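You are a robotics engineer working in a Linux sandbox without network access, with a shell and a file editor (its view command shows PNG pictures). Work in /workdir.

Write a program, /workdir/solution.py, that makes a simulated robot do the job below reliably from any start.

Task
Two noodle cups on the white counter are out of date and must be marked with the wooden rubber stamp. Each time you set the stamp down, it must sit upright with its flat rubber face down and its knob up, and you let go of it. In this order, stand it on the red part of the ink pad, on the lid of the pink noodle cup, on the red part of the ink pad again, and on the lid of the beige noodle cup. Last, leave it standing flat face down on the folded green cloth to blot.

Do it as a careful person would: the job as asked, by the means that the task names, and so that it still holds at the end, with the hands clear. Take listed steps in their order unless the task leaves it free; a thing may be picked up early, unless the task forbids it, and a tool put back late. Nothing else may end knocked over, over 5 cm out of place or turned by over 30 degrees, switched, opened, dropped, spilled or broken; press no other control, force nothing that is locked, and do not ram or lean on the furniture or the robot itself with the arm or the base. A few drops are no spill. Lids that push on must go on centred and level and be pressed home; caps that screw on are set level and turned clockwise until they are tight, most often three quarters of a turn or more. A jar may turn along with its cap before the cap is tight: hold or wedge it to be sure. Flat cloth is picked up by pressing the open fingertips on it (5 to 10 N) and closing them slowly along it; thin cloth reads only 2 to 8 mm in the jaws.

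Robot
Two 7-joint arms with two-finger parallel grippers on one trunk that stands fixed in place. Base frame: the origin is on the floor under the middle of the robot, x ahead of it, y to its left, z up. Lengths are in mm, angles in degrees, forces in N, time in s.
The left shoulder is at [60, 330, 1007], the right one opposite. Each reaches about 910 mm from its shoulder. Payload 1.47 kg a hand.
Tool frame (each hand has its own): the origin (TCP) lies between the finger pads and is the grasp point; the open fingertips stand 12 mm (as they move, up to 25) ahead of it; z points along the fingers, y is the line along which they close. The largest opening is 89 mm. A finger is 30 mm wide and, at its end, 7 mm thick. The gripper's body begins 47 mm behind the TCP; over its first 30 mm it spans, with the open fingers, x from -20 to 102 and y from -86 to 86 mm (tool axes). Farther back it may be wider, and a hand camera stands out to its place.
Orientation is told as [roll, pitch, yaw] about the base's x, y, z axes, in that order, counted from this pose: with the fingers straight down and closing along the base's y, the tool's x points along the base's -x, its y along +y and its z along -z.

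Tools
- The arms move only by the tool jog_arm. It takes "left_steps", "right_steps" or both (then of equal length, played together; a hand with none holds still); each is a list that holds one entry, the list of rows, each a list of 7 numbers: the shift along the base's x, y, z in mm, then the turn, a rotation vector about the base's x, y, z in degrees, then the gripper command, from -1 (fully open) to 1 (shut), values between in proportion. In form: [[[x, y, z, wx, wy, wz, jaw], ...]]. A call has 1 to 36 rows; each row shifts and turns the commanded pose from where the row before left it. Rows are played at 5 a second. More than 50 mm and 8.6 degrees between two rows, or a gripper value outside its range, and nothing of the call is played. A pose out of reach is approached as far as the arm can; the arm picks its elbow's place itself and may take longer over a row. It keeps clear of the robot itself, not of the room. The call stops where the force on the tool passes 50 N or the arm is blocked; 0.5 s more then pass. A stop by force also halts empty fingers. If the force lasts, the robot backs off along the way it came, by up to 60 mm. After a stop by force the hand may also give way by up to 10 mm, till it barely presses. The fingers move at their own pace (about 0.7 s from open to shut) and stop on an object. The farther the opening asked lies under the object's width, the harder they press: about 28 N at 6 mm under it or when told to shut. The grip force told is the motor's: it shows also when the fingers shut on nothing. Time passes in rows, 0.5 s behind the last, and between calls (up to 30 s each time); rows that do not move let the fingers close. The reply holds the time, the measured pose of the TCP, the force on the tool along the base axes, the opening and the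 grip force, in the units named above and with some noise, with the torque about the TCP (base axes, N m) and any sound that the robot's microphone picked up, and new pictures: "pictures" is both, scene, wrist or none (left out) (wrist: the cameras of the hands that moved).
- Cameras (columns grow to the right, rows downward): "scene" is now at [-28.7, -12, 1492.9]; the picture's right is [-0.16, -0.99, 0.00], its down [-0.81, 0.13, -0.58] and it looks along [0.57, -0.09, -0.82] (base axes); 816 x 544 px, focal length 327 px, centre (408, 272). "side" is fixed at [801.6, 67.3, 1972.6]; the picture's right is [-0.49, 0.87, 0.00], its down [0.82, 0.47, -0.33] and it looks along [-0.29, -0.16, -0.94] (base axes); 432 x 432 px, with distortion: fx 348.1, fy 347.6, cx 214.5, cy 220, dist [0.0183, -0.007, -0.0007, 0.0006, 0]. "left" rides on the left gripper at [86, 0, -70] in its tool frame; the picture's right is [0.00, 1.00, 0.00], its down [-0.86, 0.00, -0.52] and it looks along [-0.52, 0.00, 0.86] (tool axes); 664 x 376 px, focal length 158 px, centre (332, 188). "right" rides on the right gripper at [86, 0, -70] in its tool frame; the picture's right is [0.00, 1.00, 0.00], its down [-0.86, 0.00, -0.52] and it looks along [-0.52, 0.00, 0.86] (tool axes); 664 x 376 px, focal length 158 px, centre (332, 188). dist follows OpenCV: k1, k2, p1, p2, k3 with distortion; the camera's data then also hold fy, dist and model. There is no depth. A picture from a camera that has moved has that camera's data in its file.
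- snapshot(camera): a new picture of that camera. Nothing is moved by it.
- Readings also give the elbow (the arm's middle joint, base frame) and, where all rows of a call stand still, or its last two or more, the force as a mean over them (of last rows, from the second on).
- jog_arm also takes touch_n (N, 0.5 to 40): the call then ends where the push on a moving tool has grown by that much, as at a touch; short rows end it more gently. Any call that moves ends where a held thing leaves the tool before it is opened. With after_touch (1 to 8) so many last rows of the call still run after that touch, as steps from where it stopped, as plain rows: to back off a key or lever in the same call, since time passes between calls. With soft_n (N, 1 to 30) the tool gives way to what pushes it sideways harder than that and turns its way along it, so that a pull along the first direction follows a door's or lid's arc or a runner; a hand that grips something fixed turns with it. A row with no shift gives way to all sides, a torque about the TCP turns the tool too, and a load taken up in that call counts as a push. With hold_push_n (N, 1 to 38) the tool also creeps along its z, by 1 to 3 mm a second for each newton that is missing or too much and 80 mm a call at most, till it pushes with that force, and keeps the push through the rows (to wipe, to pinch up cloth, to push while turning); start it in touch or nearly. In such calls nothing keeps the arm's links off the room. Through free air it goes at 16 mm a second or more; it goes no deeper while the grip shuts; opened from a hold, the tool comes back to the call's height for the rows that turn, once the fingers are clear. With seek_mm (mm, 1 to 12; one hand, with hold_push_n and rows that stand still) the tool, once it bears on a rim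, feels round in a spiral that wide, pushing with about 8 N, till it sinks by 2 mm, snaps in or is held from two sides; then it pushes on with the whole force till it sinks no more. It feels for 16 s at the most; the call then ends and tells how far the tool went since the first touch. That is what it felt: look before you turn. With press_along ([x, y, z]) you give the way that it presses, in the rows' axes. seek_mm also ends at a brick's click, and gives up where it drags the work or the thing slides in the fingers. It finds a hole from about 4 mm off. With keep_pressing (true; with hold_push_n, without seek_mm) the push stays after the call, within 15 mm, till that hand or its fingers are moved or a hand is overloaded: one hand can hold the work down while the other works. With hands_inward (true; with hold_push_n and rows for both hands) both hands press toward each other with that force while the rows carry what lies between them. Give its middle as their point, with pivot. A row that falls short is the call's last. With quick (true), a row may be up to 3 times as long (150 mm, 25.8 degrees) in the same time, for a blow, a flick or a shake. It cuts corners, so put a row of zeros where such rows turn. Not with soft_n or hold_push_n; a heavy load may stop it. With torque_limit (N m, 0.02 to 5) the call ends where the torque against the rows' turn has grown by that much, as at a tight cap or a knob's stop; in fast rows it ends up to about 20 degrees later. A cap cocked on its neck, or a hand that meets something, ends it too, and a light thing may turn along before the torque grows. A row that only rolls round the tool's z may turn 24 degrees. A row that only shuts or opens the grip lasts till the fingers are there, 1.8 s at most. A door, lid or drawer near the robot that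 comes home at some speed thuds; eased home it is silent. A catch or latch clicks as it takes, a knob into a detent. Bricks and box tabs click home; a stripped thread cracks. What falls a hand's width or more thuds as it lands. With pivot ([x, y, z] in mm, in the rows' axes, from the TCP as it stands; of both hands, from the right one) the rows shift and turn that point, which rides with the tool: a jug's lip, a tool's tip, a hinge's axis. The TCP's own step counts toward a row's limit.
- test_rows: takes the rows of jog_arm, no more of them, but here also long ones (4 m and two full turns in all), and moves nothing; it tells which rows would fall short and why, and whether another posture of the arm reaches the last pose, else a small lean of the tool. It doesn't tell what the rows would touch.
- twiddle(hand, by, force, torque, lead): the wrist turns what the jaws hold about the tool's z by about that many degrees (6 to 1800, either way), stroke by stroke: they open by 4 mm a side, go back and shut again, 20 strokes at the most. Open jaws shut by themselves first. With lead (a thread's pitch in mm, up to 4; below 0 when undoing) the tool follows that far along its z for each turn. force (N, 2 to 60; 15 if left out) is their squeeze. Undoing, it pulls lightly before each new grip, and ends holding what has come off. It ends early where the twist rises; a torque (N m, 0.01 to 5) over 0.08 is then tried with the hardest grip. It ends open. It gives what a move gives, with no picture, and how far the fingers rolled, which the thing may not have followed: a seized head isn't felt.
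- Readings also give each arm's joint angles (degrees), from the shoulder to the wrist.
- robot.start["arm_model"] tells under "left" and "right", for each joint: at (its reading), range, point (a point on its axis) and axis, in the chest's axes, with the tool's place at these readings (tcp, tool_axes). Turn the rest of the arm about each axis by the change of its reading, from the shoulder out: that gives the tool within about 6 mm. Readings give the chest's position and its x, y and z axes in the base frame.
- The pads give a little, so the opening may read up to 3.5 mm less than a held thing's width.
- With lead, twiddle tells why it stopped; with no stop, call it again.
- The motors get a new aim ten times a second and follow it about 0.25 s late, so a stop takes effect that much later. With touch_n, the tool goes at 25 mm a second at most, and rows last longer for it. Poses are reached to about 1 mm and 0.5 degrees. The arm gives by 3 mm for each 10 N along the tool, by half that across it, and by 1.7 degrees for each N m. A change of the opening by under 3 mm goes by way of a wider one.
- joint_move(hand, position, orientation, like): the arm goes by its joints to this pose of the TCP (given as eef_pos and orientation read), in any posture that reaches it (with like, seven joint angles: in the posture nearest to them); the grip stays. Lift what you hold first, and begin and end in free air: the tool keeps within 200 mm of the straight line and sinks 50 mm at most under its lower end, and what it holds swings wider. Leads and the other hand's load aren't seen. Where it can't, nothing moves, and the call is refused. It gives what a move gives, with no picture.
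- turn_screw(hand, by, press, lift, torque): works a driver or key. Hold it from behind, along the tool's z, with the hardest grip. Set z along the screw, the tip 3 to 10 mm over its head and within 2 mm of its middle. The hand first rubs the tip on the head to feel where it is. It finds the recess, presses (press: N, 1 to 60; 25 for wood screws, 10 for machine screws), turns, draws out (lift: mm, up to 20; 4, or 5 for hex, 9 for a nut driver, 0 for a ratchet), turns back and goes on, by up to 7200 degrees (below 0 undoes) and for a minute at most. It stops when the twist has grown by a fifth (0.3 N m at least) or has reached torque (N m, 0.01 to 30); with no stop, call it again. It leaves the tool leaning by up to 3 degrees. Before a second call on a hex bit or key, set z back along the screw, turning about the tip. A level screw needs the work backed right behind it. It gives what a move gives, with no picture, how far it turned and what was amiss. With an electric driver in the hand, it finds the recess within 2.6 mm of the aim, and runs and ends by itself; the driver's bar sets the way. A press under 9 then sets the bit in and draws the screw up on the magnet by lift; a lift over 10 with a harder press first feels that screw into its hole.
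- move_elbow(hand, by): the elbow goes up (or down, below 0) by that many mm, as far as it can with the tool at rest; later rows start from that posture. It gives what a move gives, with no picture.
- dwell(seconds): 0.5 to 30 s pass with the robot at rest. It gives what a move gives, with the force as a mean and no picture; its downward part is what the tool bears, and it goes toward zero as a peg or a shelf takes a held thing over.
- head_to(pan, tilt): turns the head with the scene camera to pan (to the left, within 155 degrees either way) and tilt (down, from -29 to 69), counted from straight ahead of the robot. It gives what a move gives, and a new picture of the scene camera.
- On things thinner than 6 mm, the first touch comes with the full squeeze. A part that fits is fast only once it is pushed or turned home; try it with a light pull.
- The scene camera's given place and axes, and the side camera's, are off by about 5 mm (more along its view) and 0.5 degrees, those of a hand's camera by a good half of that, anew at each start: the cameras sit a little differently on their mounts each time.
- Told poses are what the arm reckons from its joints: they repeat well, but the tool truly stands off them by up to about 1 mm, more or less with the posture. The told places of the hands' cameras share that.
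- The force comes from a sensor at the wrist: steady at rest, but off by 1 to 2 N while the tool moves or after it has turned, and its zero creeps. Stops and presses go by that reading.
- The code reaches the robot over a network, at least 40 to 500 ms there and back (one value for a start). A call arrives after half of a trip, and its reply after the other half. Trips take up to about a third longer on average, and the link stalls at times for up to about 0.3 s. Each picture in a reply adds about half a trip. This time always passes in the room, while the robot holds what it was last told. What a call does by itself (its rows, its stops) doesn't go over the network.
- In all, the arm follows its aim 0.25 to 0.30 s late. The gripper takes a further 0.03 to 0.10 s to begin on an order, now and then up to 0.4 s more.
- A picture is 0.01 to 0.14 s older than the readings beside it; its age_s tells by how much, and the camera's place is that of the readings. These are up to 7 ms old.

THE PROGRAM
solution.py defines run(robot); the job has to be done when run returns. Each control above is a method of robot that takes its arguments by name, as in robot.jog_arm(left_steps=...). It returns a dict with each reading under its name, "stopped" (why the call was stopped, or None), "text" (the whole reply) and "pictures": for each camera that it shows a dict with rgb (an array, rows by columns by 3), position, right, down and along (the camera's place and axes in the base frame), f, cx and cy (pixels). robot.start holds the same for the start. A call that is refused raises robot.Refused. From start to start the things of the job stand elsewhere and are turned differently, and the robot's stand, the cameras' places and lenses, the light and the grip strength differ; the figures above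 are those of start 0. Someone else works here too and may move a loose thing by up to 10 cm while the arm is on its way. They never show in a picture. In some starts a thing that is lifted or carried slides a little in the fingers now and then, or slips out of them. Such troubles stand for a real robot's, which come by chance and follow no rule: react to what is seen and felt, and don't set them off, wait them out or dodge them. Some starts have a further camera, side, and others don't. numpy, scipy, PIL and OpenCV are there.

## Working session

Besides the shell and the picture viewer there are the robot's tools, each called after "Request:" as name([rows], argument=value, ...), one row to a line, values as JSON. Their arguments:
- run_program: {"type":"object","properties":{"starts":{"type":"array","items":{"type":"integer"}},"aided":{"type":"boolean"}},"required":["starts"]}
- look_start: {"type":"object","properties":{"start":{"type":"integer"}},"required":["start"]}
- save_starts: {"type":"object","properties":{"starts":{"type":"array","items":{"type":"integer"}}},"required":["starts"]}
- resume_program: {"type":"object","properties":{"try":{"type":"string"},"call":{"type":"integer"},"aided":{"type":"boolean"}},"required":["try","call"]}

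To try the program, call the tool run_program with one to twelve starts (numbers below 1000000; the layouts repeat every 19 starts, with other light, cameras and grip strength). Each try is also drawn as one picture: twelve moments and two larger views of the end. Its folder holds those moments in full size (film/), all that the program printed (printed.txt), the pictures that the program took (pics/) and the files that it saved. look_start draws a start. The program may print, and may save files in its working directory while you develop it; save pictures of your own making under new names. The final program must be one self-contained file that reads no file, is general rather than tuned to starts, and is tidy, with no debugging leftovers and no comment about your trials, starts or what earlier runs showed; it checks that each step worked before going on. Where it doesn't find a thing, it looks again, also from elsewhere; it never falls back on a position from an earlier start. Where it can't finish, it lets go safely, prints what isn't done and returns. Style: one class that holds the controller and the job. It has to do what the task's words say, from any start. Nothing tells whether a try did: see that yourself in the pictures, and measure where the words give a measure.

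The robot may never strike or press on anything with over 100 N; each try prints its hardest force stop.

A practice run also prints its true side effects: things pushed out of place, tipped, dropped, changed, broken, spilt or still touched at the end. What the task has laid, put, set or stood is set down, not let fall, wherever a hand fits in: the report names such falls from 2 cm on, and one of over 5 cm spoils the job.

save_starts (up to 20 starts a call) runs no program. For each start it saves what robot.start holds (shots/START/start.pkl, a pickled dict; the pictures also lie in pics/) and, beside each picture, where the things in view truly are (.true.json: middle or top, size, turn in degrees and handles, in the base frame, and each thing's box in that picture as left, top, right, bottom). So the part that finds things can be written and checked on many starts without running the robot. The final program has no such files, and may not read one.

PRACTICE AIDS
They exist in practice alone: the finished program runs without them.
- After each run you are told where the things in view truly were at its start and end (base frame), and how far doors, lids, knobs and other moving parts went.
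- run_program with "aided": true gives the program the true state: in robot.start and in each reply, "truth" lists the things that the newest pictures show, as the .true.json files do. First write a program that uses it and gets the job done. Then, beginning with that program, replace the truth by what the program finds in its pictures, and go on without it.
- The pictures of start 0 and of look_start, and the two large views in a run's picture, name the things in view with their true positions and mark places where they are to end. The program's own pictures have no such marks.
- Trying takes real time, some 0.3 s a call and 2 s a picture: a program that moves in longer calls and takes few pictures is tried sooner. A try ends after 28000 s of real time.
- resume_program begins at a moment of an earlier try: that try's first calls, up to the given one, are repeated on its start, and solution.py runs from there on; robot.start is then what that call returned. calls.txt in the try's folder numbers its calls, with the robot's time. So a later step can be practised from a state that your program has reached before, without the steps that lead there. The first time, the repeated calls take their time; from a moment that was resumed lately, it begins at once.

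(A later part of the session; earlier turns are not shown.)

Request:
run_program(starts=[0,4,5,6,7,8,9,10,11,12], aided=true)

```text
start 0: the program ran to its end; ended at 117 s after 60 calls; force stops 0; side effects: none; picture: runs/005_start0/film.png
truly, at the start (base frame, mm): rubber stamp middle [495.0, 17.0, 839.0], turned -78.0 degrees; ink pad top [673.0, -124.0, 814.0], turned -50.0 degrees; prawn noodle cup middle [730.0, 70.0, 856.0], turned -90.0 degrees; mushroom noodle cup middle [650.0, -488.0, 856.0], turned 131.0 degrees; folded cleaning cloth middle [593.0, 312.0, 810.0], turned 146.0 degrees
truly, at the end (base frame, mm): rubber stamp middle [594.0, 311.0, 859.0], turned -19.0 degrees; ink pad top [673.0, -124.0, 814.0], turned -50.0 degrees; prawn noodle cup middle [730.0, 70.0, 856.0], turned -90.0 degrees; mushroom noodle cup middle [650.0, -488.0, 856.0], turned 131.0 degrees; folded cleaning cloth middle [593.0, 312.0, 810.0], turned 146.0 degrees; scan key middle [665.0, 560.0, 829.0], slid to -0.0 (shut 0.0, open 2.0); price checker middle [680.0, 560.0, 814.0], turned -90.0 degrees
truly, parts that move: scan key slides from 0 (shut) to 2 (open) mm: -0 at the start, -0 to -0 on the way, -0 at the end; biscuit price key slides from 0 (shut) to 2 (open) mm: -0 at the start, -0 to -0 on the way, -0 at the end; shop scale tare button slides from 0 (shut) to 2 (open) mm: -0 at the start, -0 to -0 on the way, -0 at the end; left counter drawer slides from 0 (shut) to 380 (open) mm: 0 at the start, 0 to 0 on the way, 0 at the end; rusk price key slides from 0 (shut) to 2 (open) mm: -0 at the start, -0 to -0 on the way, -0 at the end; sweets price key slides from 0 (shut) to 2 (open) mm: -0 at the start, -0 to -0 on the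 way, -0 at the end; print key slides from 0 (shut) to 2 (open) mm: -0 at the start, -0 to -0 on the way, -0 at the end; printer lid turns from 0 (shut) to 105 (open) degrees: -0 at the start, -0 to -0 on the way, -0 at the end

start 4: the program ran to its end; ended at 105 s after 60 calls; force stops 0; side effects: none; picture: runs/005_start4/film.png
truly, at the start (base frame, mm): rubber stamp middle [653.0, 25.0, 839.0], turned 80.0 degrees; ink pad top [659.0, -209.0, 814.0], turned 91.0 degrees; prawn noodle cup middle [760.0, -33.0, 856.0], turned 93.0 degrees; mushroom noodle cup middle [649.0, -354.0, 856.0], turned 82.0 degrees; folded cleaning cloth middle [690.0, 185.0, 810.0], turned -110.0 degrees
truly, at the end (base frame, mm): rubber stamp middle [690.0, 185.0, 859.0], turned 89.0 degrees; ink pad top [659.0, -209.0, 814.0], turned 91.0 degrees; prawn noodle cup middle [760.0, -33.0, 856.0], turned 93.0 degrees; mushroom noodle cup middle [649.0, -354.0, 856.0], turned 82.0 degrees; folded cleaning cloth middle [690.0, 185.0, 810.0], turned -110.0 degrees
truly, parts that move: shop scale tare button slides from 0 (shut) to 2 (open) mm: -0 at the start, -0 to -0 on the way, -0 at the end; biscuit price key slides from 0 (shut) to 2 (open) mm: -0 at the start, -0 to -0 on the way, -0 at the end; rusk price key slides from 0 (shut) to 2 (open) mm: -0 at the start, -0 to -0 on the way, -0 at the end; sweets price key slides from 0 (shut) to 2 (open) mm: -0 at the start, -0 to -0 on the way, -0 at the end; print key slides from 0 (shut) to 2 (open) mm: -0 at the start, -0 to -0 on the way, -0 at the end; left counter drawer slides from 0 (shut) to 380 (open) mm: 0 at the start, 0 to 0 on the way, 0 at the end; printer lid turns from 0 (shut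) to 105 (open) degrees: -0 at the start, -0 to -0 on the way, -0 at the end; scan key slides from 0 (shut) to 2 (open) mm: -0 at the start, -0 to -0 on the way, -0 at the end

start 5: the program ran to its end; ended at 112 s after 60 calls; force stops 0; side effects: none; picture: runs/005_start5/film.png
truly, at the start (base frame, mm): rubber stamp middle [603.0, -12.0, 839.0], turned 124.0 degrees; ink pad top [651.0, -165.0, 814.0], turned 92.0 degrees; prawn noodle cup middle [720.0, 45.0, 856.0], turned -91.0 degrees; mushroom noodle cup middle [597.0, -330.0, 856.0], turned -147.0 degrees; folded cleaning cloth middle [570.0, 333.0, 810.0], turned 136.0 degrees
truly, at the end (base frame, mm): rubber stamp middle [570.0, 333.0, 859.0], turned 128.0 degrees; ink pad top [651.0, -165.0, 814.0], turned 92.0 degrees; prawn noodle cup middle [720.0, 45.0, 856.0], turned -91.0 degrees; mushroom noodle cup middle [597.0, -330.0, 856.0], turned -147.0 degrees; folded cleaning cloth middle [570.0, 333.0, 810.0], turned 136.0 degrees; scan key middle [665.0, 560.0, 829.0], slid to -0.0 (shut 0.0, open 2.0); price checker middle [680.0, 560.0, 814.0], turned -90.0 degrees
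truly, parts that move: scan key slides from 0 (shut) to 2 (open) mm: -0 at the start, -0 to -0 on the way, -0 at the end; biscuit price key slides from 0 (shut) to 2 (open) mm: -0 at the start, -0 to -0 on the way, -0 at the end; rusk price key slides from 0 (shut) to 2 (open) mm: -0 at the start, -0 to -0 on the way, -0 at the end; sweets price key slides from 0 (shut) to 2 (open) mm: -0 at the start, -0 to -0 on the way, -0 at the end; print key slides from 0 (shut) to 2 (open) mm: -0 at the start, -0 to -0 on the way, -0 at the end; shop scale tare button slides from 0 (shut) to 2 (open) mm: -0 at the start, -0 to -0 on the way, -0 at the end; left counter drawer slides from 0 (shut) to 380 (open) mm: 0 at the start, 0 to 0 on the way, 0 at the end; printer lid turns from 0 (shut) to 105 (open) degrees: -0 at the start, -0 to -0 on the way, -0 at the end

start 6: the program ran to its end; ended at 112 s after 60 calls; force stops 0; side effects: none; picture: runs/005_start6/film.png
truly, at the start (base frame, mm): rubber stamp middle [614.0, -56.0, 839.0], turned 132.0 degrees; ink pad top [543.0, -179.0, 814.0], turned -98.0 degrees; prawn noodle cup middle [769.0, 27.0, 856.0], turned -99.0 degrees; mushroom noodle cup middle [677.0, -355.0, 856.0], turned 110.0 degrees; folded cleaning cloth middle [702.0, 251.0, 810.0], turned 150.0 degrees; ink pad middle [579.0, -184.0, 808.0], turned -98.0 degrees
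truly, at the end (base frame, mm): rubber stamp middle [702.0, 251.0, 859.0], turned 106.0 degrees; ink pad top [543.0, -179.0, 814.0], turned -98.0 degrees; prawn noodle cup middle [769.0, 27.0, 856.0], turned -99.0 degrees; mushroom noodle cup middle [677.0, -355.0, 856.0], turned 110.0 degrees; folded cleaning cloth middle [702.0, 251.0, 810.0], turned 150.0 degrees
truly, parts that move: biscuit price key slides from 0 (shut) to 2 (open) mm: -0 at the start, -0 to -0 on the way, -0 at the end; rusk price key slides from 0 (shut) to 2 (open) mm: -0 at the start, -0 to -0 on the way, -0 at the end; sweets price key slides from 0 (shut) to 2 (open) mm: -0 at the start, -0 to -0 on the way, -0 at the end; shop scale tare button slides from 0 (shut) to 2 (open) mm: -0 at the start, -0 to -0 on the way, -0 at the end; print key slides from 0 (shut) to 2 (open) mm: -0 at the start, -0 to -0 on the way, -0 at the end; left counter drawer slides from 0 (shut) to 380 (open) mm: 0 at the start, 0 to 0 on the way, 0 at the end; printer lid turns from 0 (shut) to 105 (open) degrees: -0 at the start, -0 to -0 on the way, -0 at the end; scan key slides from 0 (shut) to 2 (open) mm: -0 at the start, -0 to -0 on the way, -0 at the end

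start 7: the program ran to its end; ended at 112 s after 60 calls; force stops 0; side effects: none; picture: runs/005_start7/film.png
truly, at the start (base frame, mm): rubber stamp middle [671.0, 10.0, 839.0], turned -109.0 degrees; ink pad top [631.0, -221.0, 814.0], turned 114.0 degrees; prawn noodle cup middle [780.0, 70.0, 856.0], turned -90.0 degrees; mushroom noodle cup middle [736.0, -470.0, 856.0], turned 175.0 degrees; folded cleaning cloth middle [607.0, 326.0, 810.0], turned -16.0 degrees; ink pad middle [598.0, -236.0, 808.0], turned 114.0 degrees
truly, at the end (base frame, mm): rubber stamp middle [607.0, 326.0, 859.0], turned -27.0 degrees; ink pad top [631.0, -221.0, 814.0], turned 114.0 degrees; prawn noodle cup middle [780.0, 70.0, 856.0], turned -90.0 degrees; mushroom noodle cup middle [736.0, -470.0, 856.0], turned 175.0 degrees; folded cleaning cloth middle [607.0, 326.0, 810.0], turned -16.0 degrees
truly, parts that move: biscuit price key slides from 0 (shut) to 2 (open) mm: -0 at the start, -0 to -0 on the way, -0 at the end; rusk price key slides from 0 (shut) to 2 (open) mm: -0 at the start, -0 to -0 on the way, -0 at the end; sweets price key slides from 0 (shut) to 2 (open) mm: -0 at the start, -0 to -0 on the way, -0 at the end; shop scale tare button slides from 0 (shut) to 2 (open) mm: -0 at the start, -0 to -0 on the way, -0 at the end; print key slides from 0 (shut) to 2 (open) mm: -0 at the start, -0 to -0 on the way, -0 at the end; left counter drawer slides from 0 (shut) to 380 (open) mm: 0 at the start, 0 to 0 on the way, 0 at the end; printer lid turns from 0 (shut) to 105 (open) degrees: -0 at the start, -0 to -0 on the way, -0 at the end; right counter drawer slides from 0 (shut) to 380 (open) mm: 0 at the start, 0 to 0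 on the way, 0 at the end

start 8: the program ran to its end; ended at 117 s after 62 calls; force stops 0; side effects: none; picture: runs/005_start8/film.png
truly, at the start (base frame, mm): rubber stamp middle [506.0, 108.0, 839.0], turned 38.0 degrees; ink pad top [538.0, -61.0, 814.0], turned -98.0 degrees; prawn noodle cup middle [709.0, 114.0, 856.0], turned -166.0 degrees; mushroom noodle cup middle [600.0, -239.0, 856.0], turned -99.0 degrees; folded cleaning cloth middle [603.0, 396.0, 810.0], turned -105.0 degrees; ink pad middle [574.0, -66.0, 808.0], turned -98.0 degrees
truly, at the end (base frame, mm): rubber stamp middle [603.0, 396.0, 859.0], turned 111.0 degrees; ink pad top [538.0, -61.0, 814.0], turned -98.0 degrees; prawn noodle cup middle [709.0, 114.0, 856.0], turned -166.0 degrees; mushroom noodle cup middle [600.0, -239.0, 856.0], turned -99.0 degrees; folded cleaning cloth middle [603.0, 396.0, 810.0], turned -105.0 degrees; scan key middle [665.0, 610.0, 829.0], slid to -0.0 (shut 0.0, open 2.0)
truly, parts that move: scan key slides from 0 (shut) to 2 (open) mm: -0 at the start, -0 to -0 on the way, -0 at the end; shop scale tare button slides from 0 (shut) to 2 (open) mm: -0 at the start, -0 to -0 on the way, -0 at the end; left counter drawer slides from 0 (shut) to 380 (open) mm: 0 at the start, 0 to 0 on the way, 0 at the end; biscuit price key slides from 0 (shut) to 2 (open) mm: -0 at the start, -0 to -0 on the way, -0 at the end; rusk price key slides from 0 (shut) to 2 (open) mm: -0 at the start, -0 to -0 on the way, -0 at the end; sweets price key slides from 0 (shut) to 2 (open) mm: -0 at the start, -0 to -0 on the way, -0 at the end; print key slides from 0 (shut) to 2 (open) mm: -0 at the start, -0 to -0 on the way, -0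 at the end; printer lid turns from 0 (shut) to 105 (open) degrees: -0 at the start, -0 to -0 on the way, -0 at the end

start 9: the program ran to its end; ended at 107 s after 60 calls; force stops 0; side effects: none; picture: runs/005_start9/film.png
truly, at the start (base frame, mm): rubber stamp middle [635.0, 8.0, 839.0], turned -138.0 degrees; ink pad top [699.0, -164.0, 814.0], turned 79.0 degrees; prawn noodle cup middle [758.0, 39.0, 856.0], turned -176.0 degrees; mushroom noodle cup middle [636.0, -343.0, 856.0], turned -126.0 degrees; folded cleaning cloth middle [690.0, 241.0, 810.0], turned 110.0 degrees
truly, at the end (base frame, mm): rubber stamp middle [690.0, 241.0, 859.0], turned -75.0 degrees; ink pad top [699.0, -164.0, 814.0], turned 79.0 degrees; prawn noodle cup middle [758.0, 39.0, 856.0], turned -176.0 degrees; mushroom noodle cup middle [636.0, -343.0, 856.0], turned -126.0 degrees; folded cleaning cloth middle [690.0, 241.0, 810.0], turned 110.0 degrees
truly, parts that move: shop scale tare button slides from 0 (shut) to 2 (open) mm: -0 at the start, -0 to -0 on the way, -0 at the end; biscuit price key slides from 0 (shut) to 2 (open) mm: -0 at the start, -0 to -0 on the way, -0 at the end; rusk price key slides from 0 (shut) to 2 (open) mm: -0 at the start, -0 to -0 on the way, -0 at the end; left counter drawer slides from 0 (shut) to 380 (open) mm: 0 at the start, 0 to 0 on the way, 0 at the end; sweets price key slides from 0 (shut) to 2 (open) mm: -0 at the start, -0 to -0 on the way, -0 at the end; print key slides from 0 (shut) to 2 (open) mm: -0 at the start, -0 to -0 on the way, -0 at the end; printer lid turns from 0 (shut) to 105 (open) degrees: -0 at the start, -0 to -0 on the way, -0 at the end; scan key slides from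 0 (shut) to 2 (open) mm: -0 at the start, -0 to -0 on the way, -0 at the end

start 10: the program ran to its end; ended at 158 s after 73 calls; force stops 0; side effects: none; picture: runs/005_start10/film.png
truly, at the start (base frame, mm): rubber stamp middle [717.0, 100.0, 839.0], turned -143.0 degrees; ink pad top [810.0, -94.0, 814.0], turned 83.0 degrees; prawn noodle cup middle [830.0, 70.0, 856.0], turned -90.0 degrees; mushroom noodle cup middle [804.0, -403.0, 856.0], turned 31.0 degrees; folded cleaning cloth middle [766.0, 253.0, 810.0], turned -71.0 degrees
truly, at the end (base frame, mm): rubber stamp middle [767.0, 252.0, 859.0], turned -90.0 degrees; ink pad top [810.0, -94.0, 814.0], turned 83.0 degrees; prawn noodle cup middle [830.0, 70.0, 856.0], turned -90.0 degrees; mushroom noodle cup middle [804.0, -403.0, 856.0], turned 31.0 degrees; folded cleaning cloth middle [766.0, 253.0, 810.0], turned -71.0 degrees
truly, parts that move: shop scale tare button slides from 0 (shut) to 2 (open) mm: -0 at the start, -0 to -0 on the way, -0 at the end; biscuit price key slides from 0 (shut) to 2 (open) mm: -0 at the start, -0 to -0 on the way, -0 at the end; rusk price key slides from 0 (shut) to 2 (open) mm: -0 at the start, -0 to -0 on the way, -0 at the end; sweets price key slides from 0 (shut) to 2 (open) mm: -0 at the start, -0 to -0 on the way, -0 at the end; left counter drawer slides from 0 (shut) to 380 (open) mm: 0 at the start, 0 to 0 on the way, 0 at the end; print key slides from 0 (shut) to 2 (open) mm: -0 at the start, -0 to -0 on the way, -0 at the end; printer lid turns from 0 (shut) to 105 (open) degrees: -0 at the start, -0 to -0 on the way, -0 at the end; right counter drawer slides from 0 (shut) to 380 (open) mm: 0 at the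 start, 0 to 0 on the way, 0 at the end

start 11: the program ran to its end; ended at 138 s after 73 calls; force stops 0; side effects: none; picture: runs/005_start11/film.png
truly, at the start (base frame, mm): rubber stamp middle [637.0, -96.0, 839.0], turned 45.0 degrees; ink pad top [530.0, -179.0, 814.0], turned -178.0 degrees; prawn noodle cup middle [638.0, 61.0, 856.0], turned 49.0 degrees; mushroom noodle cup middle [694.0, -516.0, 856.0], turned -108.0 degrees; folded cleaning cloth middle [662.0, 319.0, 810.0], turned 44.0 degrees; ink pad middle [531.0, -215.0, 808.0], turned -178.0 degrees
truly, at the end (base frame, mm): rubber stamp middle [663.0, 314.0, 859.0], turned 44.0 degrees; ink pad top [530.0, -179.0, 814.0], turned -178.0 degrees; prawn noodle cup middle [638.0, 61.0, 856.0], turned 49.0 degrees; mushroom noodle cup middle [694.0, -516.0, 856.0], turned -108.0 degrees; folded cleaning cloth middle [662.0, 319.0, 810.0], turned 44.0 degrees; scan key middle [665.0, 560.0, 829.0], slid to -0.0 (shut 0.0, open 2.0); price checker middle [680.0, 560.0, 814.0], turned -90.0 degrees
truly, parts that move: scan key slides from 0 (shut) to 2 (open) mm: -0 at the start, -0 to -0 on the way, -0 at the end; sweets price key slides from 0 (shut) to 2 (open) mm: -0 at the start, -0 to -0 on the way, -0 at the end; rusk price key slides from 0 (shut) to 2 (open) mm: -0 at the start, -0 to -0 on the way, -0 at the end; print key slides from 0 (shut) to 2 (open) mm: -0 at the start, -0 to -0 on the way, -0 at the end; biscuit price key slides from 0 (shut) to 2 (open) mm: -0 at the start, -0 to -0 on the way, -0 at the end; shop scale tare button slides from 0 (shut) to 2 (open) mm: -0 at the start, -0 to -0 on the way, -0 at the end; printer lid turns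 from 0 (shut) to 105 (open) degrees: -0 at the start, -0 to -0 on the way, -0 at the end; left counter drawer slides from 0 (shut) to 380 (open) mm: 0 at the start, 0 to 0 on the way, 0 at the end

start 12: the program ran to its end; ended at 131 s after 60 calls; force stops 0; side effects: none; picture: runs/005_start12/film.png
truly, at the start (base frame, mm): rubber stamp middle [514.0, -87.0, 839.0], turned -26.0 degrees; ink pad top [713.0, -78.0, 814.0], turned 68.0 degrees; prawn noodle cup middle [662.0, 111.0, 856.0], turned 7.0 degrees; mushroom noodle cup middle [564.0, -252.0, 856.0], turned 110.0 degrees; folded cleaning cloth middle [564.0, 323.0, 810.0], turned -68.0 degrees
truly, at the end (base frame, mm): rubber stamp middle [563.0, 323.0, 859.0], turned -81.0 degrees; ink pad top [713.0, -78.0, 814.0], turned 68.0 degrees; prawn noodle cup middle [662.0, 111.0, 856.0], turned 7.0 degrees; mushroom noodle cup middle [564.0, -252.0, 856.0], turned 110.0 degrees; folded cleaning cloth middle [564.0, 323.0, 810.0], turned -68.0 degrees; scan key middle [665.0, 560.0, 829.0], slid to -0.0 (shut 0.0, open 2.0); price checker middle [680.0, 560.0, 814.0], turned -90.0 degrees
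truly, parts that move: scan key slides from 0 (shut) to 2 (open) mm: -0 at the start, -0 to -0 on the way, -0 at the end; sweets price key slides from 0 (shut) to 2 (open) mm: -0 at the start, -0 to -0 on the way, -0 at the end; rusk price key slides from 0 (shut) to 2 (open) mm: -0 at the start, -0 to -0 on the way, -0 at the end; print key slides from 0 (shut) to 2 (open) mm: -0 at the start, -0 to -0 on the way, -0 at the end; biscuit price key slides from 0 (shut) to 2 (open) mm: -0 at the start, -0 to -0 on the way, -0 at the end; left counter drawer slides from 0 (shut) to 380 (open) mm: 0 at the start, 0 to 0 on the way, 0 at the end; shop scale tare button slides from 0 (shut) to 2 (open) mm: -0 at the start, -0 to -0 on the way, -0 at the end; printer lid turns from 0 (shut) to 105 (open) degrees: -0 at the start, -0 to -0 on the way, -0 at the end
```

```bash
cd /workdir; for s in 0 4 5 6 7 8 9 10 11 12; do echo "== $s"; grep -E "^PLAN" runs/005_start$s/out.txt | sed -E 's/np.float64//g; s/([0-9]+\.[0-9])[0-9]+/\1/g; s/PLAN ([a-z]+) [a-z ]*/\1/' | tr '\n' ' '; echo;  grep -E "LOST|moved|fallen" runs/005_start$s/out.txt | cut -c1-100; python3 - <<EOF
import re,numpy as np
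prev=None
for l in open('runs/005_start$s/out.txt'):
    m=re.match(r'   stamp (shut|lift|look|low|touch) (\[.*?\]) (\S+) (\S+) inhand \[(.*)\]',l)
    if m:
        v=np.array(m[5].split(),float)
        if m[1]=='shut': prev=v
        elif np.abs(v-prev).max()>2 or float(m[4])>2: print(l.strip(), 'shut',prev)
    m=re.match(r'(\w+) \w+ t \S+ err \[(.*?)\] (\S+) stop None',l)
    if m and (np.abs(np.array(m[2].split(),float)).max()>3 or float(m[3])>1.5): print(l.strip())
EOF
done
```

```text
== 0
ink((0.7), 'right', 25, (8.5), (36.5))  prawn((0.0), 'right', 25, (18.3), (30.8))  ink((0.0), 'right', 25, (30.8), (17.8))  mushroom((0.0), 'right', 25, (18.4), (-14.9))  folded((1.0), 'right', 40, (-15.0), (50.2))  
stamp look [617.0, -165.0, 1012.0] -49.0 8 inhand [-0.2  0.  -2.2] shut [ 0.2  0.8 -0.6]
stamp low [673.0, -125.0, 891.0] -49.0 7 inhand [-0.8  0.3 -2.1] shut [ 0.2  0.8 -0.6]
stamp touch [673.0, -126.0, 878.0] -49.0 7 inhand [-1.1  0.4 -2.4] shut [ 0.2  0.8 -0.6]
stamp lift [672.0, -127.0, 1011.0] -50.0 3 inhand [-1.6  0.5 -2. ] shut [-0.2  0.7 -0.1]
stamp look [668.0, 32.0, 1011.0] -37.0 3 inhand [-2.1  0.7 -2.1] shut [-0.2  0.7 -0.1]
stamp low [728.0, 68.0, 991.0] -37.0 3 inhand [-2.   0.5 -1.7] shut [-0.2  0.7 -0.1]
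stamp touch [728.0, 68.0, 974.0] -37.0 3 inhand [-1.9  0.7 -2.1] shut [-0.2  0.7 -0.1]
== 4
ink((1.6), 'right', 15, (15.9), (36.9))  prawn((1.0), 'right', 35, (-18.6), (22.9))  ink((0.9), 'right', 25, (22.8), (-28.1))  mushroom((0.6), 'right', 20, (41.2), (-2.3))  folded((0.4), 'right', 35, (-2.4), (39.2))  
== 5
ink((0.1), 'right', 25, (45.3), (13.3))  prawn((0.0), 'right', 25, (15.5), (29.6))  ink((0.0), 'right', 25, (29.6), (13.6))  mushroom((0.0), 'right', 25, (15.5), (0.0))  folded((1.0), 'right', 40, (0.0), (52.4))  
stamp low [651.0, -165.0, 891.0] 93.0 5 inhand [-0.7  0.6 -0.5] shut [0.2 1.3 0.5]
stamp touch [652.0, -165.0, 877.0] 93.0 5 inhand [-0.3  0.9  0.4] shut [0.2 1.3 0.5]
== 6
ink((0.5), 'right', 25, (41.3), (-8.6))  prawn((0.1), 'right', 30, (17.3), (26.7))  ink((0.1), 'right', 30, (26.7), (17.7))  mushroom((0.0), 'right', 25, (17.3), (-2.3))  folded((2.7), 'right', 50, (-2.3), (42.1))  
== 7
ink((1.1), 'right', 25, (-0.9), (42.0))  prawn((1.0), 'right', 40, (10.7), (29.0))  ink((1.0), 'right', 40, (29.0), (12.0))  mushroom((0.0), 'right', 25, (10.8), (-11.7))  folded((1.7), 'right', 45, (-11.7), (50.1))  
== 8
ink((1.0), 'right', 25, (14.4), (58.4))  prawn((0.1), 'right', 30, (29.4), (34.3))  ink((0.1), 'right', 30, (34.4), (28.4))  mushroom((0.0), 'right', 25, (29.3), (9.5))  folded((2.1), 'left', 30, (-46.3), (6.9))  
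stamp low [538.0, -60.0, 890.0] 80.0 3 inhand [ 0.2 -0.7 -0.9] shut [ 1.3 -1.1  0.3]
stamp touch [538.0, -60.0, 876.0] 80.0 3 inhand [-0.2 -1.1 -0.8] shut [ 1.3 -1.1  0.3]
== 9
ink((0.8), 'right', 25, (0.4), (37.4))  prawn((0.1), 'right', 30, (14.5), (27.8))  ink((0.1), 'right', 30, (27.8), (13.8))  mushroom((0.0), 'right', 25, (14.5), (-1.2))  folded((1.7), 'right', 45, (-1.1), (42.1))  
== 10
ink((1.6), 'right', 35, (3.2), (49.2))  prawn((4.0), 'right', 55, (17.6), (27.4))  ink((4.0), 'right', 55, (27.4), (16.4))  mushroom((0.1), 'right', 30, (17.4), (-5.6))  folded((1.0), 'right', 30, (-5.5), (13.2)) relay folded((2.0), 'left', 25, (-19.1), (-6.2))  
== 11
ink((0.4), 'right', 25, (37.0), (-5.9))  prawn((0.0), 'right', 25, (17.4), (34.0))  ink((0.0), 'right', 25, (34.3), (15.3))  mushroom((0.0), 'right', 25, (17.8), (-16.3))  folded((0.0), 'right', 25, (-16.2), (17.6)) relay folded((2.0), 'left', 25, (-39.6), (-1.0))  
stamp look [459.0, -171.0, 1012.0] 2.0 4 inhand [-1.6 -0.6 -2. ] shut [-0.4 -0.1 -0.7]
stamp low [527.0, -178.0, 891.0] 2.0 4 inhand [-1.5  0.1 -1.7] shut [-0.4 -0.1 -0.7]
stamp touch [528.0, -179.0, 876.0] 2.0 4 inhand [-1.1 -0.7 -1.5] shut [-0.4 -0.1 -0.7]
stamp look [579.0, 21.0, 1012.0] 21.0 4 inhand [-0.8 -0.3 -1.6] shut [-0.1 -0.1 -0.7]
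stamp low [637.0, 62.0, 989.0] 21.0 4 inhand [ 0.   0.  -1.2] shut [-0.1 -0.1 -0.7]
stamp touch [637.0, 61.0, 974.0] 20.0 4 inhand [ 0.  -0.7 -1.4] shut [-0.1 -0.1 -0.7]
stamp look [571.0, -167.0, 1008.0] 3.0 3 inhand [-0.2 -0.3 -0.5] shut [ 0.9 -0.7  1.1]
stamp low [635.0, -146.0, 876.0] 4.0 4 inhand [-1.  -0.7 -0.5] shut [ 0.9 -0.7  1.1]
stamp touch [636.0, -146.0, 862.0] 4.0 4 inhand [-0.6 -0.1  0.1] shut [ 0.9 -0.7  1.1]
stamp look [591.0, 319.0, 1010.0] 43.0 5 inhand [-1.8  0.1 -1.4] shut [0.4 0.1 0.1]
stamp low [661.0, 319.0, 898.0] 43.0 5 inhand [-1.7 -0.2 -1.7] shut [0.4 0.1 0.1]
stamp touch [660.0, 318.0, 883.0] 43.0 6 inhand [-1.2  0.6 -1.7] shut [0.4 0.1 0.1]
== 12
ink((1.9), 'right', 25, (73.1), (-12.8))  prawn((0.0), 'right', 25, (21.1), (36.2))  ink((1.0e-05), 'right', 25, (36.2), (21.2))  mushroom((0.0), 'right', 25, (21.1), (8.7))  folded((1.0), 'right', 40, (8.7), (52.3))  
```

Request:
run_program(starts=[1,13,14,15,16,17,18,21], aided=true)

```text
start 1: the program ran to its end; ended at 104 s after 60 calls; force stops 0; side effects: none; picture: runs/006_start1/film.png
truly, at the start (base frame, mm): rubber stamp middle [602.0, -30.0, 839.0], turned 119.0 degrees; ink pad top [714.0, -145.0, 814.0], turned -86.0 degrees; prawn noodle cup middle [716.0, 35.0, 856.0], turned -178.0 degrees; mushroom noodle cup middle [736.0, -309.0, 856.0], turned -118.0 degrees; folded cleaning cloth middle [665.0, 257.0, 810.0], turned -153.0 degrees
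truly, at the end (base frame, mm): rubber stamp middle [665.0, 258.0, 859.0], turned 123.0 degrees; ink pad top [714.0, -145.0, 814.0], turned -86.0 degrees; prawn noodle cup middle [716.0, 35.0, 856.0], turned -178.0 degrees; mushroom noodle cup middle [736.0, -309.0, 856.0], turned -118.0 degrees; folded cleaning cloth middle [665.0, 257.0, 810.0], turned -153.0 degrees
truly, parts that move: biscuit price key slides from 0 (shut) to 2 (open) mm: -0 at the start, -0 to -0 on the way, -0 at the end; rusk price key slides from 0 (shut) to 2 (open) mm: -0 at the start, -0 to -0 on the way, -0 at the end; shop scale tare button slides from 0 (shut) to 2 (open) mm: -0 at the start, -0 to -0 on the way, -0 at the end; sweets price key slides from 0 (shut) to 2 (open) mm: -0 at the start, -0 to -0 on the way, -0 at the end; print key slides from 0 (shut) to 2 (open) mm: -0 at the start, -0 to -0 on the way, -0 at the end; left counter drawer slides from 0 (shut) to 380 (open) mm: 0 at the start, 0 to 0 on the way, 0 at the end; printer lid turns from 0 (shut) to 105 (open) degrees: -0 at the start, -0 to -0 on the way, -0 at the end; scan key slides from 0 (shut) to 2 (open) mm: -0 at the start, -0 to -0 on the way, -0 at the end

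start 13: the program ran to its end; ended at 99 s after 59 calls; force stops 0; side effects: stamp tipped; stamp on the floor; picture: runs/006_start13/film.png
truly, at the start (base frame, mm): rubber stamp middle [615.0, 20.0, 839.0], turned -49.0 degrees; ink pad top [629.0, -95.0, 814.0], turned -99.0 degrees; prawn noodle cup middle [771.0, 113.0, 856.0], turned -105.0 degrees; mushroom noodle cup middle [654.0, -453.0, 856.0], turned -94.0 degrees; folded cleaning cloth middle [649.0, 338.0, 810.0], turned 31.0 degrees
truly, at the end (base frame, mm): rubber stamp middle [51.0, 609.0, 16.0], turned 67.0 degrees; ink pad top [629.0, -95.0, 814.0], turned -99.0 degrees; prawn noodle cup middle [771.0, 113.0, 856.0], turned -105.0 degrees; mushroom noodle cup middle [654.0, -453.0, 856.0], turned -94.0 degrees; folded cleaning cloth middle [649.0, 338.0, 810.0], turned 31.0 degrees
truly, parts that move: biscuit price key slides from 0 (shut) to 2 (open) mm: -0 at the start, -0 to -0 on the way, -0 at the end; rusk price key slides from 0 (shut) to 2 (open) mm: -0 at the start, -0 to -0 on the way, -0 at the end; sweets price key slides from 0 (shut) to 2 (open) mm: -0 at the start, -0 to -0 on the way, -0 at the end; print key slides from 0 (shut) to 2 (open) mm: -0 at the start, -0 to -0 on the way, -0 at the end; left counter drawer slides from 0 (shut) to 380 (open) mm: 0 at the start, 0 to 0 on the way, 0 at the end; shop scale tare button slides from 0 (shut) to 2 (open) mm: -0 at the start, -0 to -0 on the way, -0 at the end; printer lid turns from 0 (shut) to 105 (open) degrees: -0 at the start, -0 to -0 on the way, -0 at the end; right counter drawer slides from 0 (shut) to 380 (open) mm: 0 at the start, 0 to 0 on the way, 0 at the end

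start 14: the program ran to its end; ended at 127 s after 60 calls; force stops 0; side effects: none; picture: runs/006_start14/film.png
truly, at the start (base frame, mm): rubber stamp middle [565.0, 111.0, 839.0], turned 84.0 degrees; ink pad top [549.0, -21.0, 814.0], turned -145.0 degrees; prawn noodle cup middle [703.0, 145.0, 856.0], turned -166.0 degrees; mushroom noodle cup middle [593.0, -437.0, 856.0], turned -8.0 degrees; folded cleaning cloth middle [555.0, 384.0, 810.0], turned 40.0 degrees; ink pad middle [570.0, -51.0, 808.0], turned -145.0 degrees
truly, at the end (base frame, mm): rubber stamp middle [552.0, 385.0, 859.0], turned 58.0 degrees; ink pad top [549.0, -21.0, 814.0], turned -145.0 degrees; prawn noodle cup middle [703.0, 145.0, 856.0], turned -166.0 degrees; mushroom noodle cup middle [593.0, -437.0, 856.0], turned -8.0 degrees; folded cleaning cloth middle [555.0, 384.0, 810.0], turned 40.0 degrees; scan key middle [665.0, 610.0, 829.0], slid to -0.0 (shut 0.0, open 2.0)
truly, parts that move: scan key slides from 0 (shut) to 2 (open) mm: -0 at the start, -0 to -0 on the way, -0 at the end; shop scale tare button slides from 0 (shut) to 2 (open) mm: -0 at the start, -0 to -0 on the way, -0 at the end; biscuit price key slides from 0 (shut) to 2 (open) mm: -0 at the start, -0 to -0 on the way, -0 at the end; rusk price key slides from 0 (shut) to 2 (open) mm: -0 at the start, -0 to -0 on the way, -0 at the end; sweets price key slides from 0 (shut) to 2 (open) mm: -0 at the start, -0 to -0 on the way, -0 at the end; left counter drawer slides from 0 (shut) to 380 (open) mm: 0 at the start, 0 to 0 on the way, 0 at the end; print key slides from 0 (shut) to 2 (open) mm: -0 at the start, -0 to -0 on the way, -0 at the end; printer lid turns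 from 0 (shut) to 105 (open) degrees: -0 at the start, -0 to -0 on the way, -0 at the end

start 15: the program ran to its end; ended at 135 s after 76 calls; force stops 0; side effects: none; picture: runs/006_start15/film.png
truly, at the start (base frame, mm): rubber stamp middle [646.0, 206.0, 839.0], turned 23.0 degrees; ink pad top [699.0, -123.0, 814.0], turned 13.0 degrees; prawn noodle cup middle [711.0, 95.0, 856.0], turned -90.0 degrees; mushroom noodle cup middle [690.0, -330.0, 856.0], turned 9.0 degrees; folded cleaning cloth middle [633.0, 384.0, 810.0], turned -45.0 degrees
truly, at the end (base frame, mm): rubber stamp middle [632.0, 385.0, 859.0], turned 53.0 degrees; ink pad top [699.0, -123.0, 814.0], turned 13.0 degrees; prawn noodle cup middle [711.0, 95.0, 856.0], turned -90.0 degrees; mushroom noodle cup middle [690.0, -330.0, 856.0], turned 9.0 degrees; folded cleaning cloth middle [631.0, 386.0, 810.0], turned -47.0 degrees
truly, parts that move: shop scale tare button slides from 0 (shut) to 2 (open) mm: -0 at the start, -0 to -0 on the way, -0 at the end; biscuit price key slides from 0 (shut) to 2 (open) mm: -0 at the start, -0 to -0 on the way, -0 at the end; rusk price key slides from 0 (shut) to 2 (open) mm: -0 at the start, -0 to -0 on the way, -0 at the end; left counter drawer slides from 0 (shut) to 380 (open) mm: 0 at the start, 0 to 0 on the way, 0 at the end; sweets price key slides from 0 (shut) to 2 (open) mm: -0 at the start, -0 to -0 on the way, -0 at the end; print key slides from 0 (shut) to 2 (open) mm: -0 at the start, -0 to -0 on the way, -0 at the end; scan key slides from 0 (shut) to 2 (open) mm: -0 at the start, -0 to -0 on the way, -0 at the end; printer lid turns from 0 (shut) to 105 (open) degrees: -0 at the start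, -0 to -0 on the way, -0 at the end

start 16: the program ran to its end; ended at 120 s after 60 calls; force stops 0; side effects: none; picture: runs/006_start16/film.png
truly, at the start (base frame, mm): rubber stamp middle [493.0, 22.0, 839.0], turned 60.0 degrees; ink pad top [523.0, -238.0, 814.0], turned -2.0 degrees; prawn noodle cup middle [730.0, 70.0, 856.0], turned -90.0 degrees; mushroom noodle cup middle [697.0, -259.0, 856.0], turned 129.0 degrees; folded cleaning cloth middle [660.0, 267.0, 810.0], turned 90.0 degrees; ink pad middle [525.0, -202.0, 808.0], turned -2.0 degrees
truly, at the end (base frame, mm): rubber stamp middle [662.0, 263.0, 859.0], turned 33.0 degrees; ink pad top [524.0, -238.0, 814.0], turned -2.0 degrees; prawn noodle cup middle [730.0, 70.0, 856.0], turned -90.0 degrees; mushroom noodle cup middle [697.0, -259.0, 856.0], turned 129.0 degrees; folded cleaning cloth middle [660.0, 267.0, 810.0], turned 90.0 degrees; scan key middle [665.0, 560.0, 829.0], slid to -0.0 (shut 0.0, open 2.0); ink pad middle [525.0, -202.0, 808.0], turned -2.0 degrees; price checker middle [680.0, 560.0, 814.0], turned -90.0 degrees
truly, parts that move: scan key slides from 0 (shut) to 2 (open) mm: -0 at the start, -0 to -0 on the way, -0 at the end; biscuit price key slides from 0 (shut) to 2 (open) mm: -0 at the start, -0 to -0 on the way, -0 at the end; shop scale tare button slides from 0 (shut) to 2 (open) mm: -0 at the start, -0 to -0 on the way, -0 at the end; left counter drawer slides from 0 (shut) to 380 (open) mm: 0 at the start, 0 to 0 on the way, 0 at the end; rusk price key slides from 0 (shut) to 2 (open) mm: -0 at the start, -0 to -0 on the way, -0 at the end; sweets price key slides from 0 (shut) to 2 (open) mm: -0 at the start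, -0 to -0 on the way, -0 at the end; print key slides from 0 (shut) to 2 (open) mm: -0 at the start, -0 to -0 on the way, -0 at the end; printer lid turns from 0 (shut) to 105 (open) degrees: -0 at the start, -0 to -0 on the way, -0 at the end

start 17: the program ran to its end; ended at 141 s after 77 calls; force stops 0; side effects: none; picture: runs/006_start17/film.png
truly, at the start (base frame, mm): rubber stamp middle [607.0, -61.0, 839.0], turned 174.0 degrees; ink pad top [752.0, -62.0, 814.0], turned -124.0 degrees; prawn noodle cup middle [801.0, 120.0, 856.0], turned -2.0 degrees; mushroom noodle cup middle [714.0, -388.0, 856.0], turned -179.0 degrees; folded cleaning cloth middle [670.0, 388.0, 810.0], turned -10.0 degrees
truly, at the end (base frame, mm): rubber stamp middle [671.0, 389.0, 859.0], turned -76.0 degrees; ink pad top [752.0, -62.0, 814.0], turned -124.0 degrees; prawn noodle cup middle [801.0, 120.0, 856.0], turned -2.0 degrees; mushroom noodle cup middle [714.0, -388.0, 856.0], turned -179.0 degrees; folded cleaning cloth middle [670.0, 388.0, 810.0], turned -10.0 degrees
truly, parts that move: sweets price key slides from 0 (shut) to 2 (open) mm: -0 at the start, -0 to -0 on the way, -0 at the end; print key slides from 0 (shut) to 2 (open) mm: -0 at the start, -0 to -0 on the way, -0 at the end; rusk price key slides from 0 (shut) to 2 (open) mm: -0 at the start, -0 to -0 on the way, -0 at the end; biscuit price key slides from 0 (shut) to 2 (open) mm: -0 at the start, -0 to -0 on the way, -0 at the end; left counter drawer slides from 0 (shut) to 380 (open) mm: 0 at the start, 0 to 0 on the way, 0 at the end; shop scale tare button slides from 0 (shut) to 2 (open) mm: -0 at the start, -0 to -0 on the way, -0 at the end; printer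 lid turns from 0 (shut) to 105 (open) degrees: -0 at the start, -0 to -0 on the way, -0 at the end; right counter drawer slides from 0 (shut) to 380 (open) mm: 0 at the start, 0 to 0 on the way, 0 at the end

start 18: the program ran to its end; ended at 128 s after 73 calls; force stops 0; side effects: none; picture: runs/006_start18/film.png
truly, at the start (base frame, mm): rubber stamp middle [562.0, 71.0, 839.0], turned -133.0 degrees; ink pad top [626.0, -192.0, 814.0], turned 16.0 degrees; prawn noodle cup middle [780.0, 20.0, 856.0], turned -90.0 degrees; mushroom noodle cup middle [621.0, -376.0, 856.0], turned -76.0 degrees; folded cleaning cloth middle [729.0, 297.0, 810.0], turned 108.0 degrees; ink pad middle [616.0, -157.0, 808.0], turned 16.0 degrees
truly, at the end (base frame, mm): rubber stamp middle [729.0, 298.0, 859.0], turned -113.0 degrees; ink pad top [626.0, -192.0, 814.0], turned 16.0 degrees; prawn noodle cup middle [780.0, 20.0, 856.0], turned -90.0 degrees; mushroom noodle cup middle [621.0, -376.0, 856.0], turned -76.0 degrees; folded cleaning cloth middle [729.0, 297.0, 810.0], turned 108.0 degrees
truly, parts that move: shop scale tare button slides from 0 (shut) to 2 (open) mm: -0 at the start, -0 to -0 on the way, -0 at the end; left counter drawer slides from 0 (shut) to 380 (open) mm: 0 at the start, 0 to 0 on the way, 0 at the end; biscuit price key slides from 0 (shut) to 2 (open) mm: -0 at the start, -0 to -0 on the way, -0 at the end; rusk price key slides from 0 (shut) to 2 (open) mm: -0 at the start, -0 to -0 on the way, -0 at the end; sweets price key slides from 0 (shut) to 2 (open) mm: -0 at the start, -0 to -0 on the way, -0 at the end; print key slides from 0 (shut) to 2 (open) mm: -0 at the start, -0 to -0 on the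 way, -0 at the end; printer lid turns from 0 (shut) to 105 (open) degrees: -0 at the start, -0 to -0 on the way, -0 at the end; right counter drawer slides from 0 (shut) to 380 (open) mm: 0 at the start, 0 to 0 on the way, 0 at the end

start 21: the program ran to its end; ended at 131 s after 73 calls; force stops 0; side effects: none; picture: runs/006_start21/film.png
truly, at the start (base frame, mm): rubber stamp middle [642.0, 79.0, 839.0], turned -16.0 degrees; ink pad top [752.0, -146.0, 814.0], turned 67.0 degrees; prawn noodle cup middle [768.0, 44.0, 856.0], turned 87.0 degrees; mushroom noodle cup middle [660.0, -358.0, 856.0], turned 110.0 degrees; folded cleaning cloth middle [708.0, 318.0, 810.0], turned -162.0 degrees
truly, at the end (base frame, mm): rubber stamp middle [709.0, 318.0, 859.0], turned 111.0 degrees; ink pad top [752.0, -146.0, 814.0], turned 67.0 degrees; prawn noodle cup middle [768.0, 44.0, 856.0], turned 87.0 degrees; mushroom noodle cup middle [660.0, -358.0, 856.0], turned 110.0 degrees; folded cleaning cloth middle [708.0, 318.0, 810.0], turned -162.0 degrees
truly, parts that move: shop scale tare button slides from 0 (shut) to 2 (open) mm: -0 at the start, -0 to -0 on the way, -0 at the end; biscuit price key slides from 0 (shut) to 2 (open) mm: -0 at the start, -0 to -0 on the way, -0 at the end; rusk price key slides from 0 (shut) to 2 (open) mm: -0 at the start, -0 to -0 on the way, -0 at the end; sweets price key slides from 0 (shut) to 2 (open) mm: -0 at the start, -0 to -0 on the way, -0 at the end; left counter drawer slides from 0 (shut) to 380 (open) mm: 0 at the start, 0 to 0 on the way, 0 at the end; print key slides from 0 (shut) to 2 (open) mm: -0 at the start, -0 to -0 on the way, -0 at the end; printer lid turns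 from 0 (shut) to 105 (open) degrees: -0 at the start, -0 to -0 on the way, -0 at the end; right counter drawer slides from 0 (shut) to 380 (open) mm: 0 at the start, 0 to 0 on the way, 0 at the end
```

```bash
cd /workdir
df -h . | tail -1; du -sh runs
```

```text
/dev/vda        252G  2.7G   79G   4% /
1.2G	runs
```

```bash
cd /workdir; for s in 13 15 17; do echo == $s; grep -n -B6 -A12 -E "LOST|moved" runs/006_start$s/out.txt | grep -E "stamp|LOST|PLAN|stop|moved" | cut -c1-190 | head -24; done; for s in 15 17; do grep PLAN runs/006_start$s/out.txt | cut -c1-60; done
```

```text
== 13
95-   stamp shut [653.0, -455.0, 973.0] -134.0 0 inhand [0.2 0.3 0.5]
96-lift right t 87.0 err [-0.2  0.1 -1.6] 0.4 stop None F [-0.4, -0.4, -0.5] w 30.4 [-11.6, 8.0, -0.3, 109.5, 0.4, 37.5, -0.6]
97-   stamp lift [652.0, -454.0, 1008.0] -133.0 0 inhand [-0.9  0.3  0. ]
98-look right t 89.5 err [ 21.3 -95.9   0.7] 9.8 stop stopped in row 10 (right hand): the held thing left the tool; the commanded pose is now the measured one F [-1.4, 2.7, 0.1] w 0.0 [6.2, 
99-   stamp look [74.0, 599.0, 16.0] 70.0 89 
100:LOST time_s: 89.5
== 15
== 17
PLAN ink pad (np.float64(2.22309873676015), 'left', 30, np.f
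PLAN prawn noodle cup (np.float64(0.1111111111111111), 'left
PLAN ink pad (np.float64(0.1127595607011701), 'left', 30, np
PLAN mushroom noodle cup (np.float64(2.0), 'right', 25, np.f
PLAN folded cleaning cloth (np.float64(0.4444444444444444), 
PLAN folded cleaning cloth (np.float64(2.0), 'left', 25, np.
PLAN ink pad (np.float64(1.4188733708710237), 'right', 25, n
PLAN prawn noodle cup (np.float64(2.111111111111111), 'left'
PLAN ink pad (np.float64(0.11116965101349727), 'left', 30, n
PLAN mushroom noodle cup (np.float64(2.0), 'right', 25, np.f
PLAN folded cleaning cloth (np.float64(0.0), 'right', 25, np
PLAN folded cleaning cloth (np.float64(2.0), 'left', 25, np.
```

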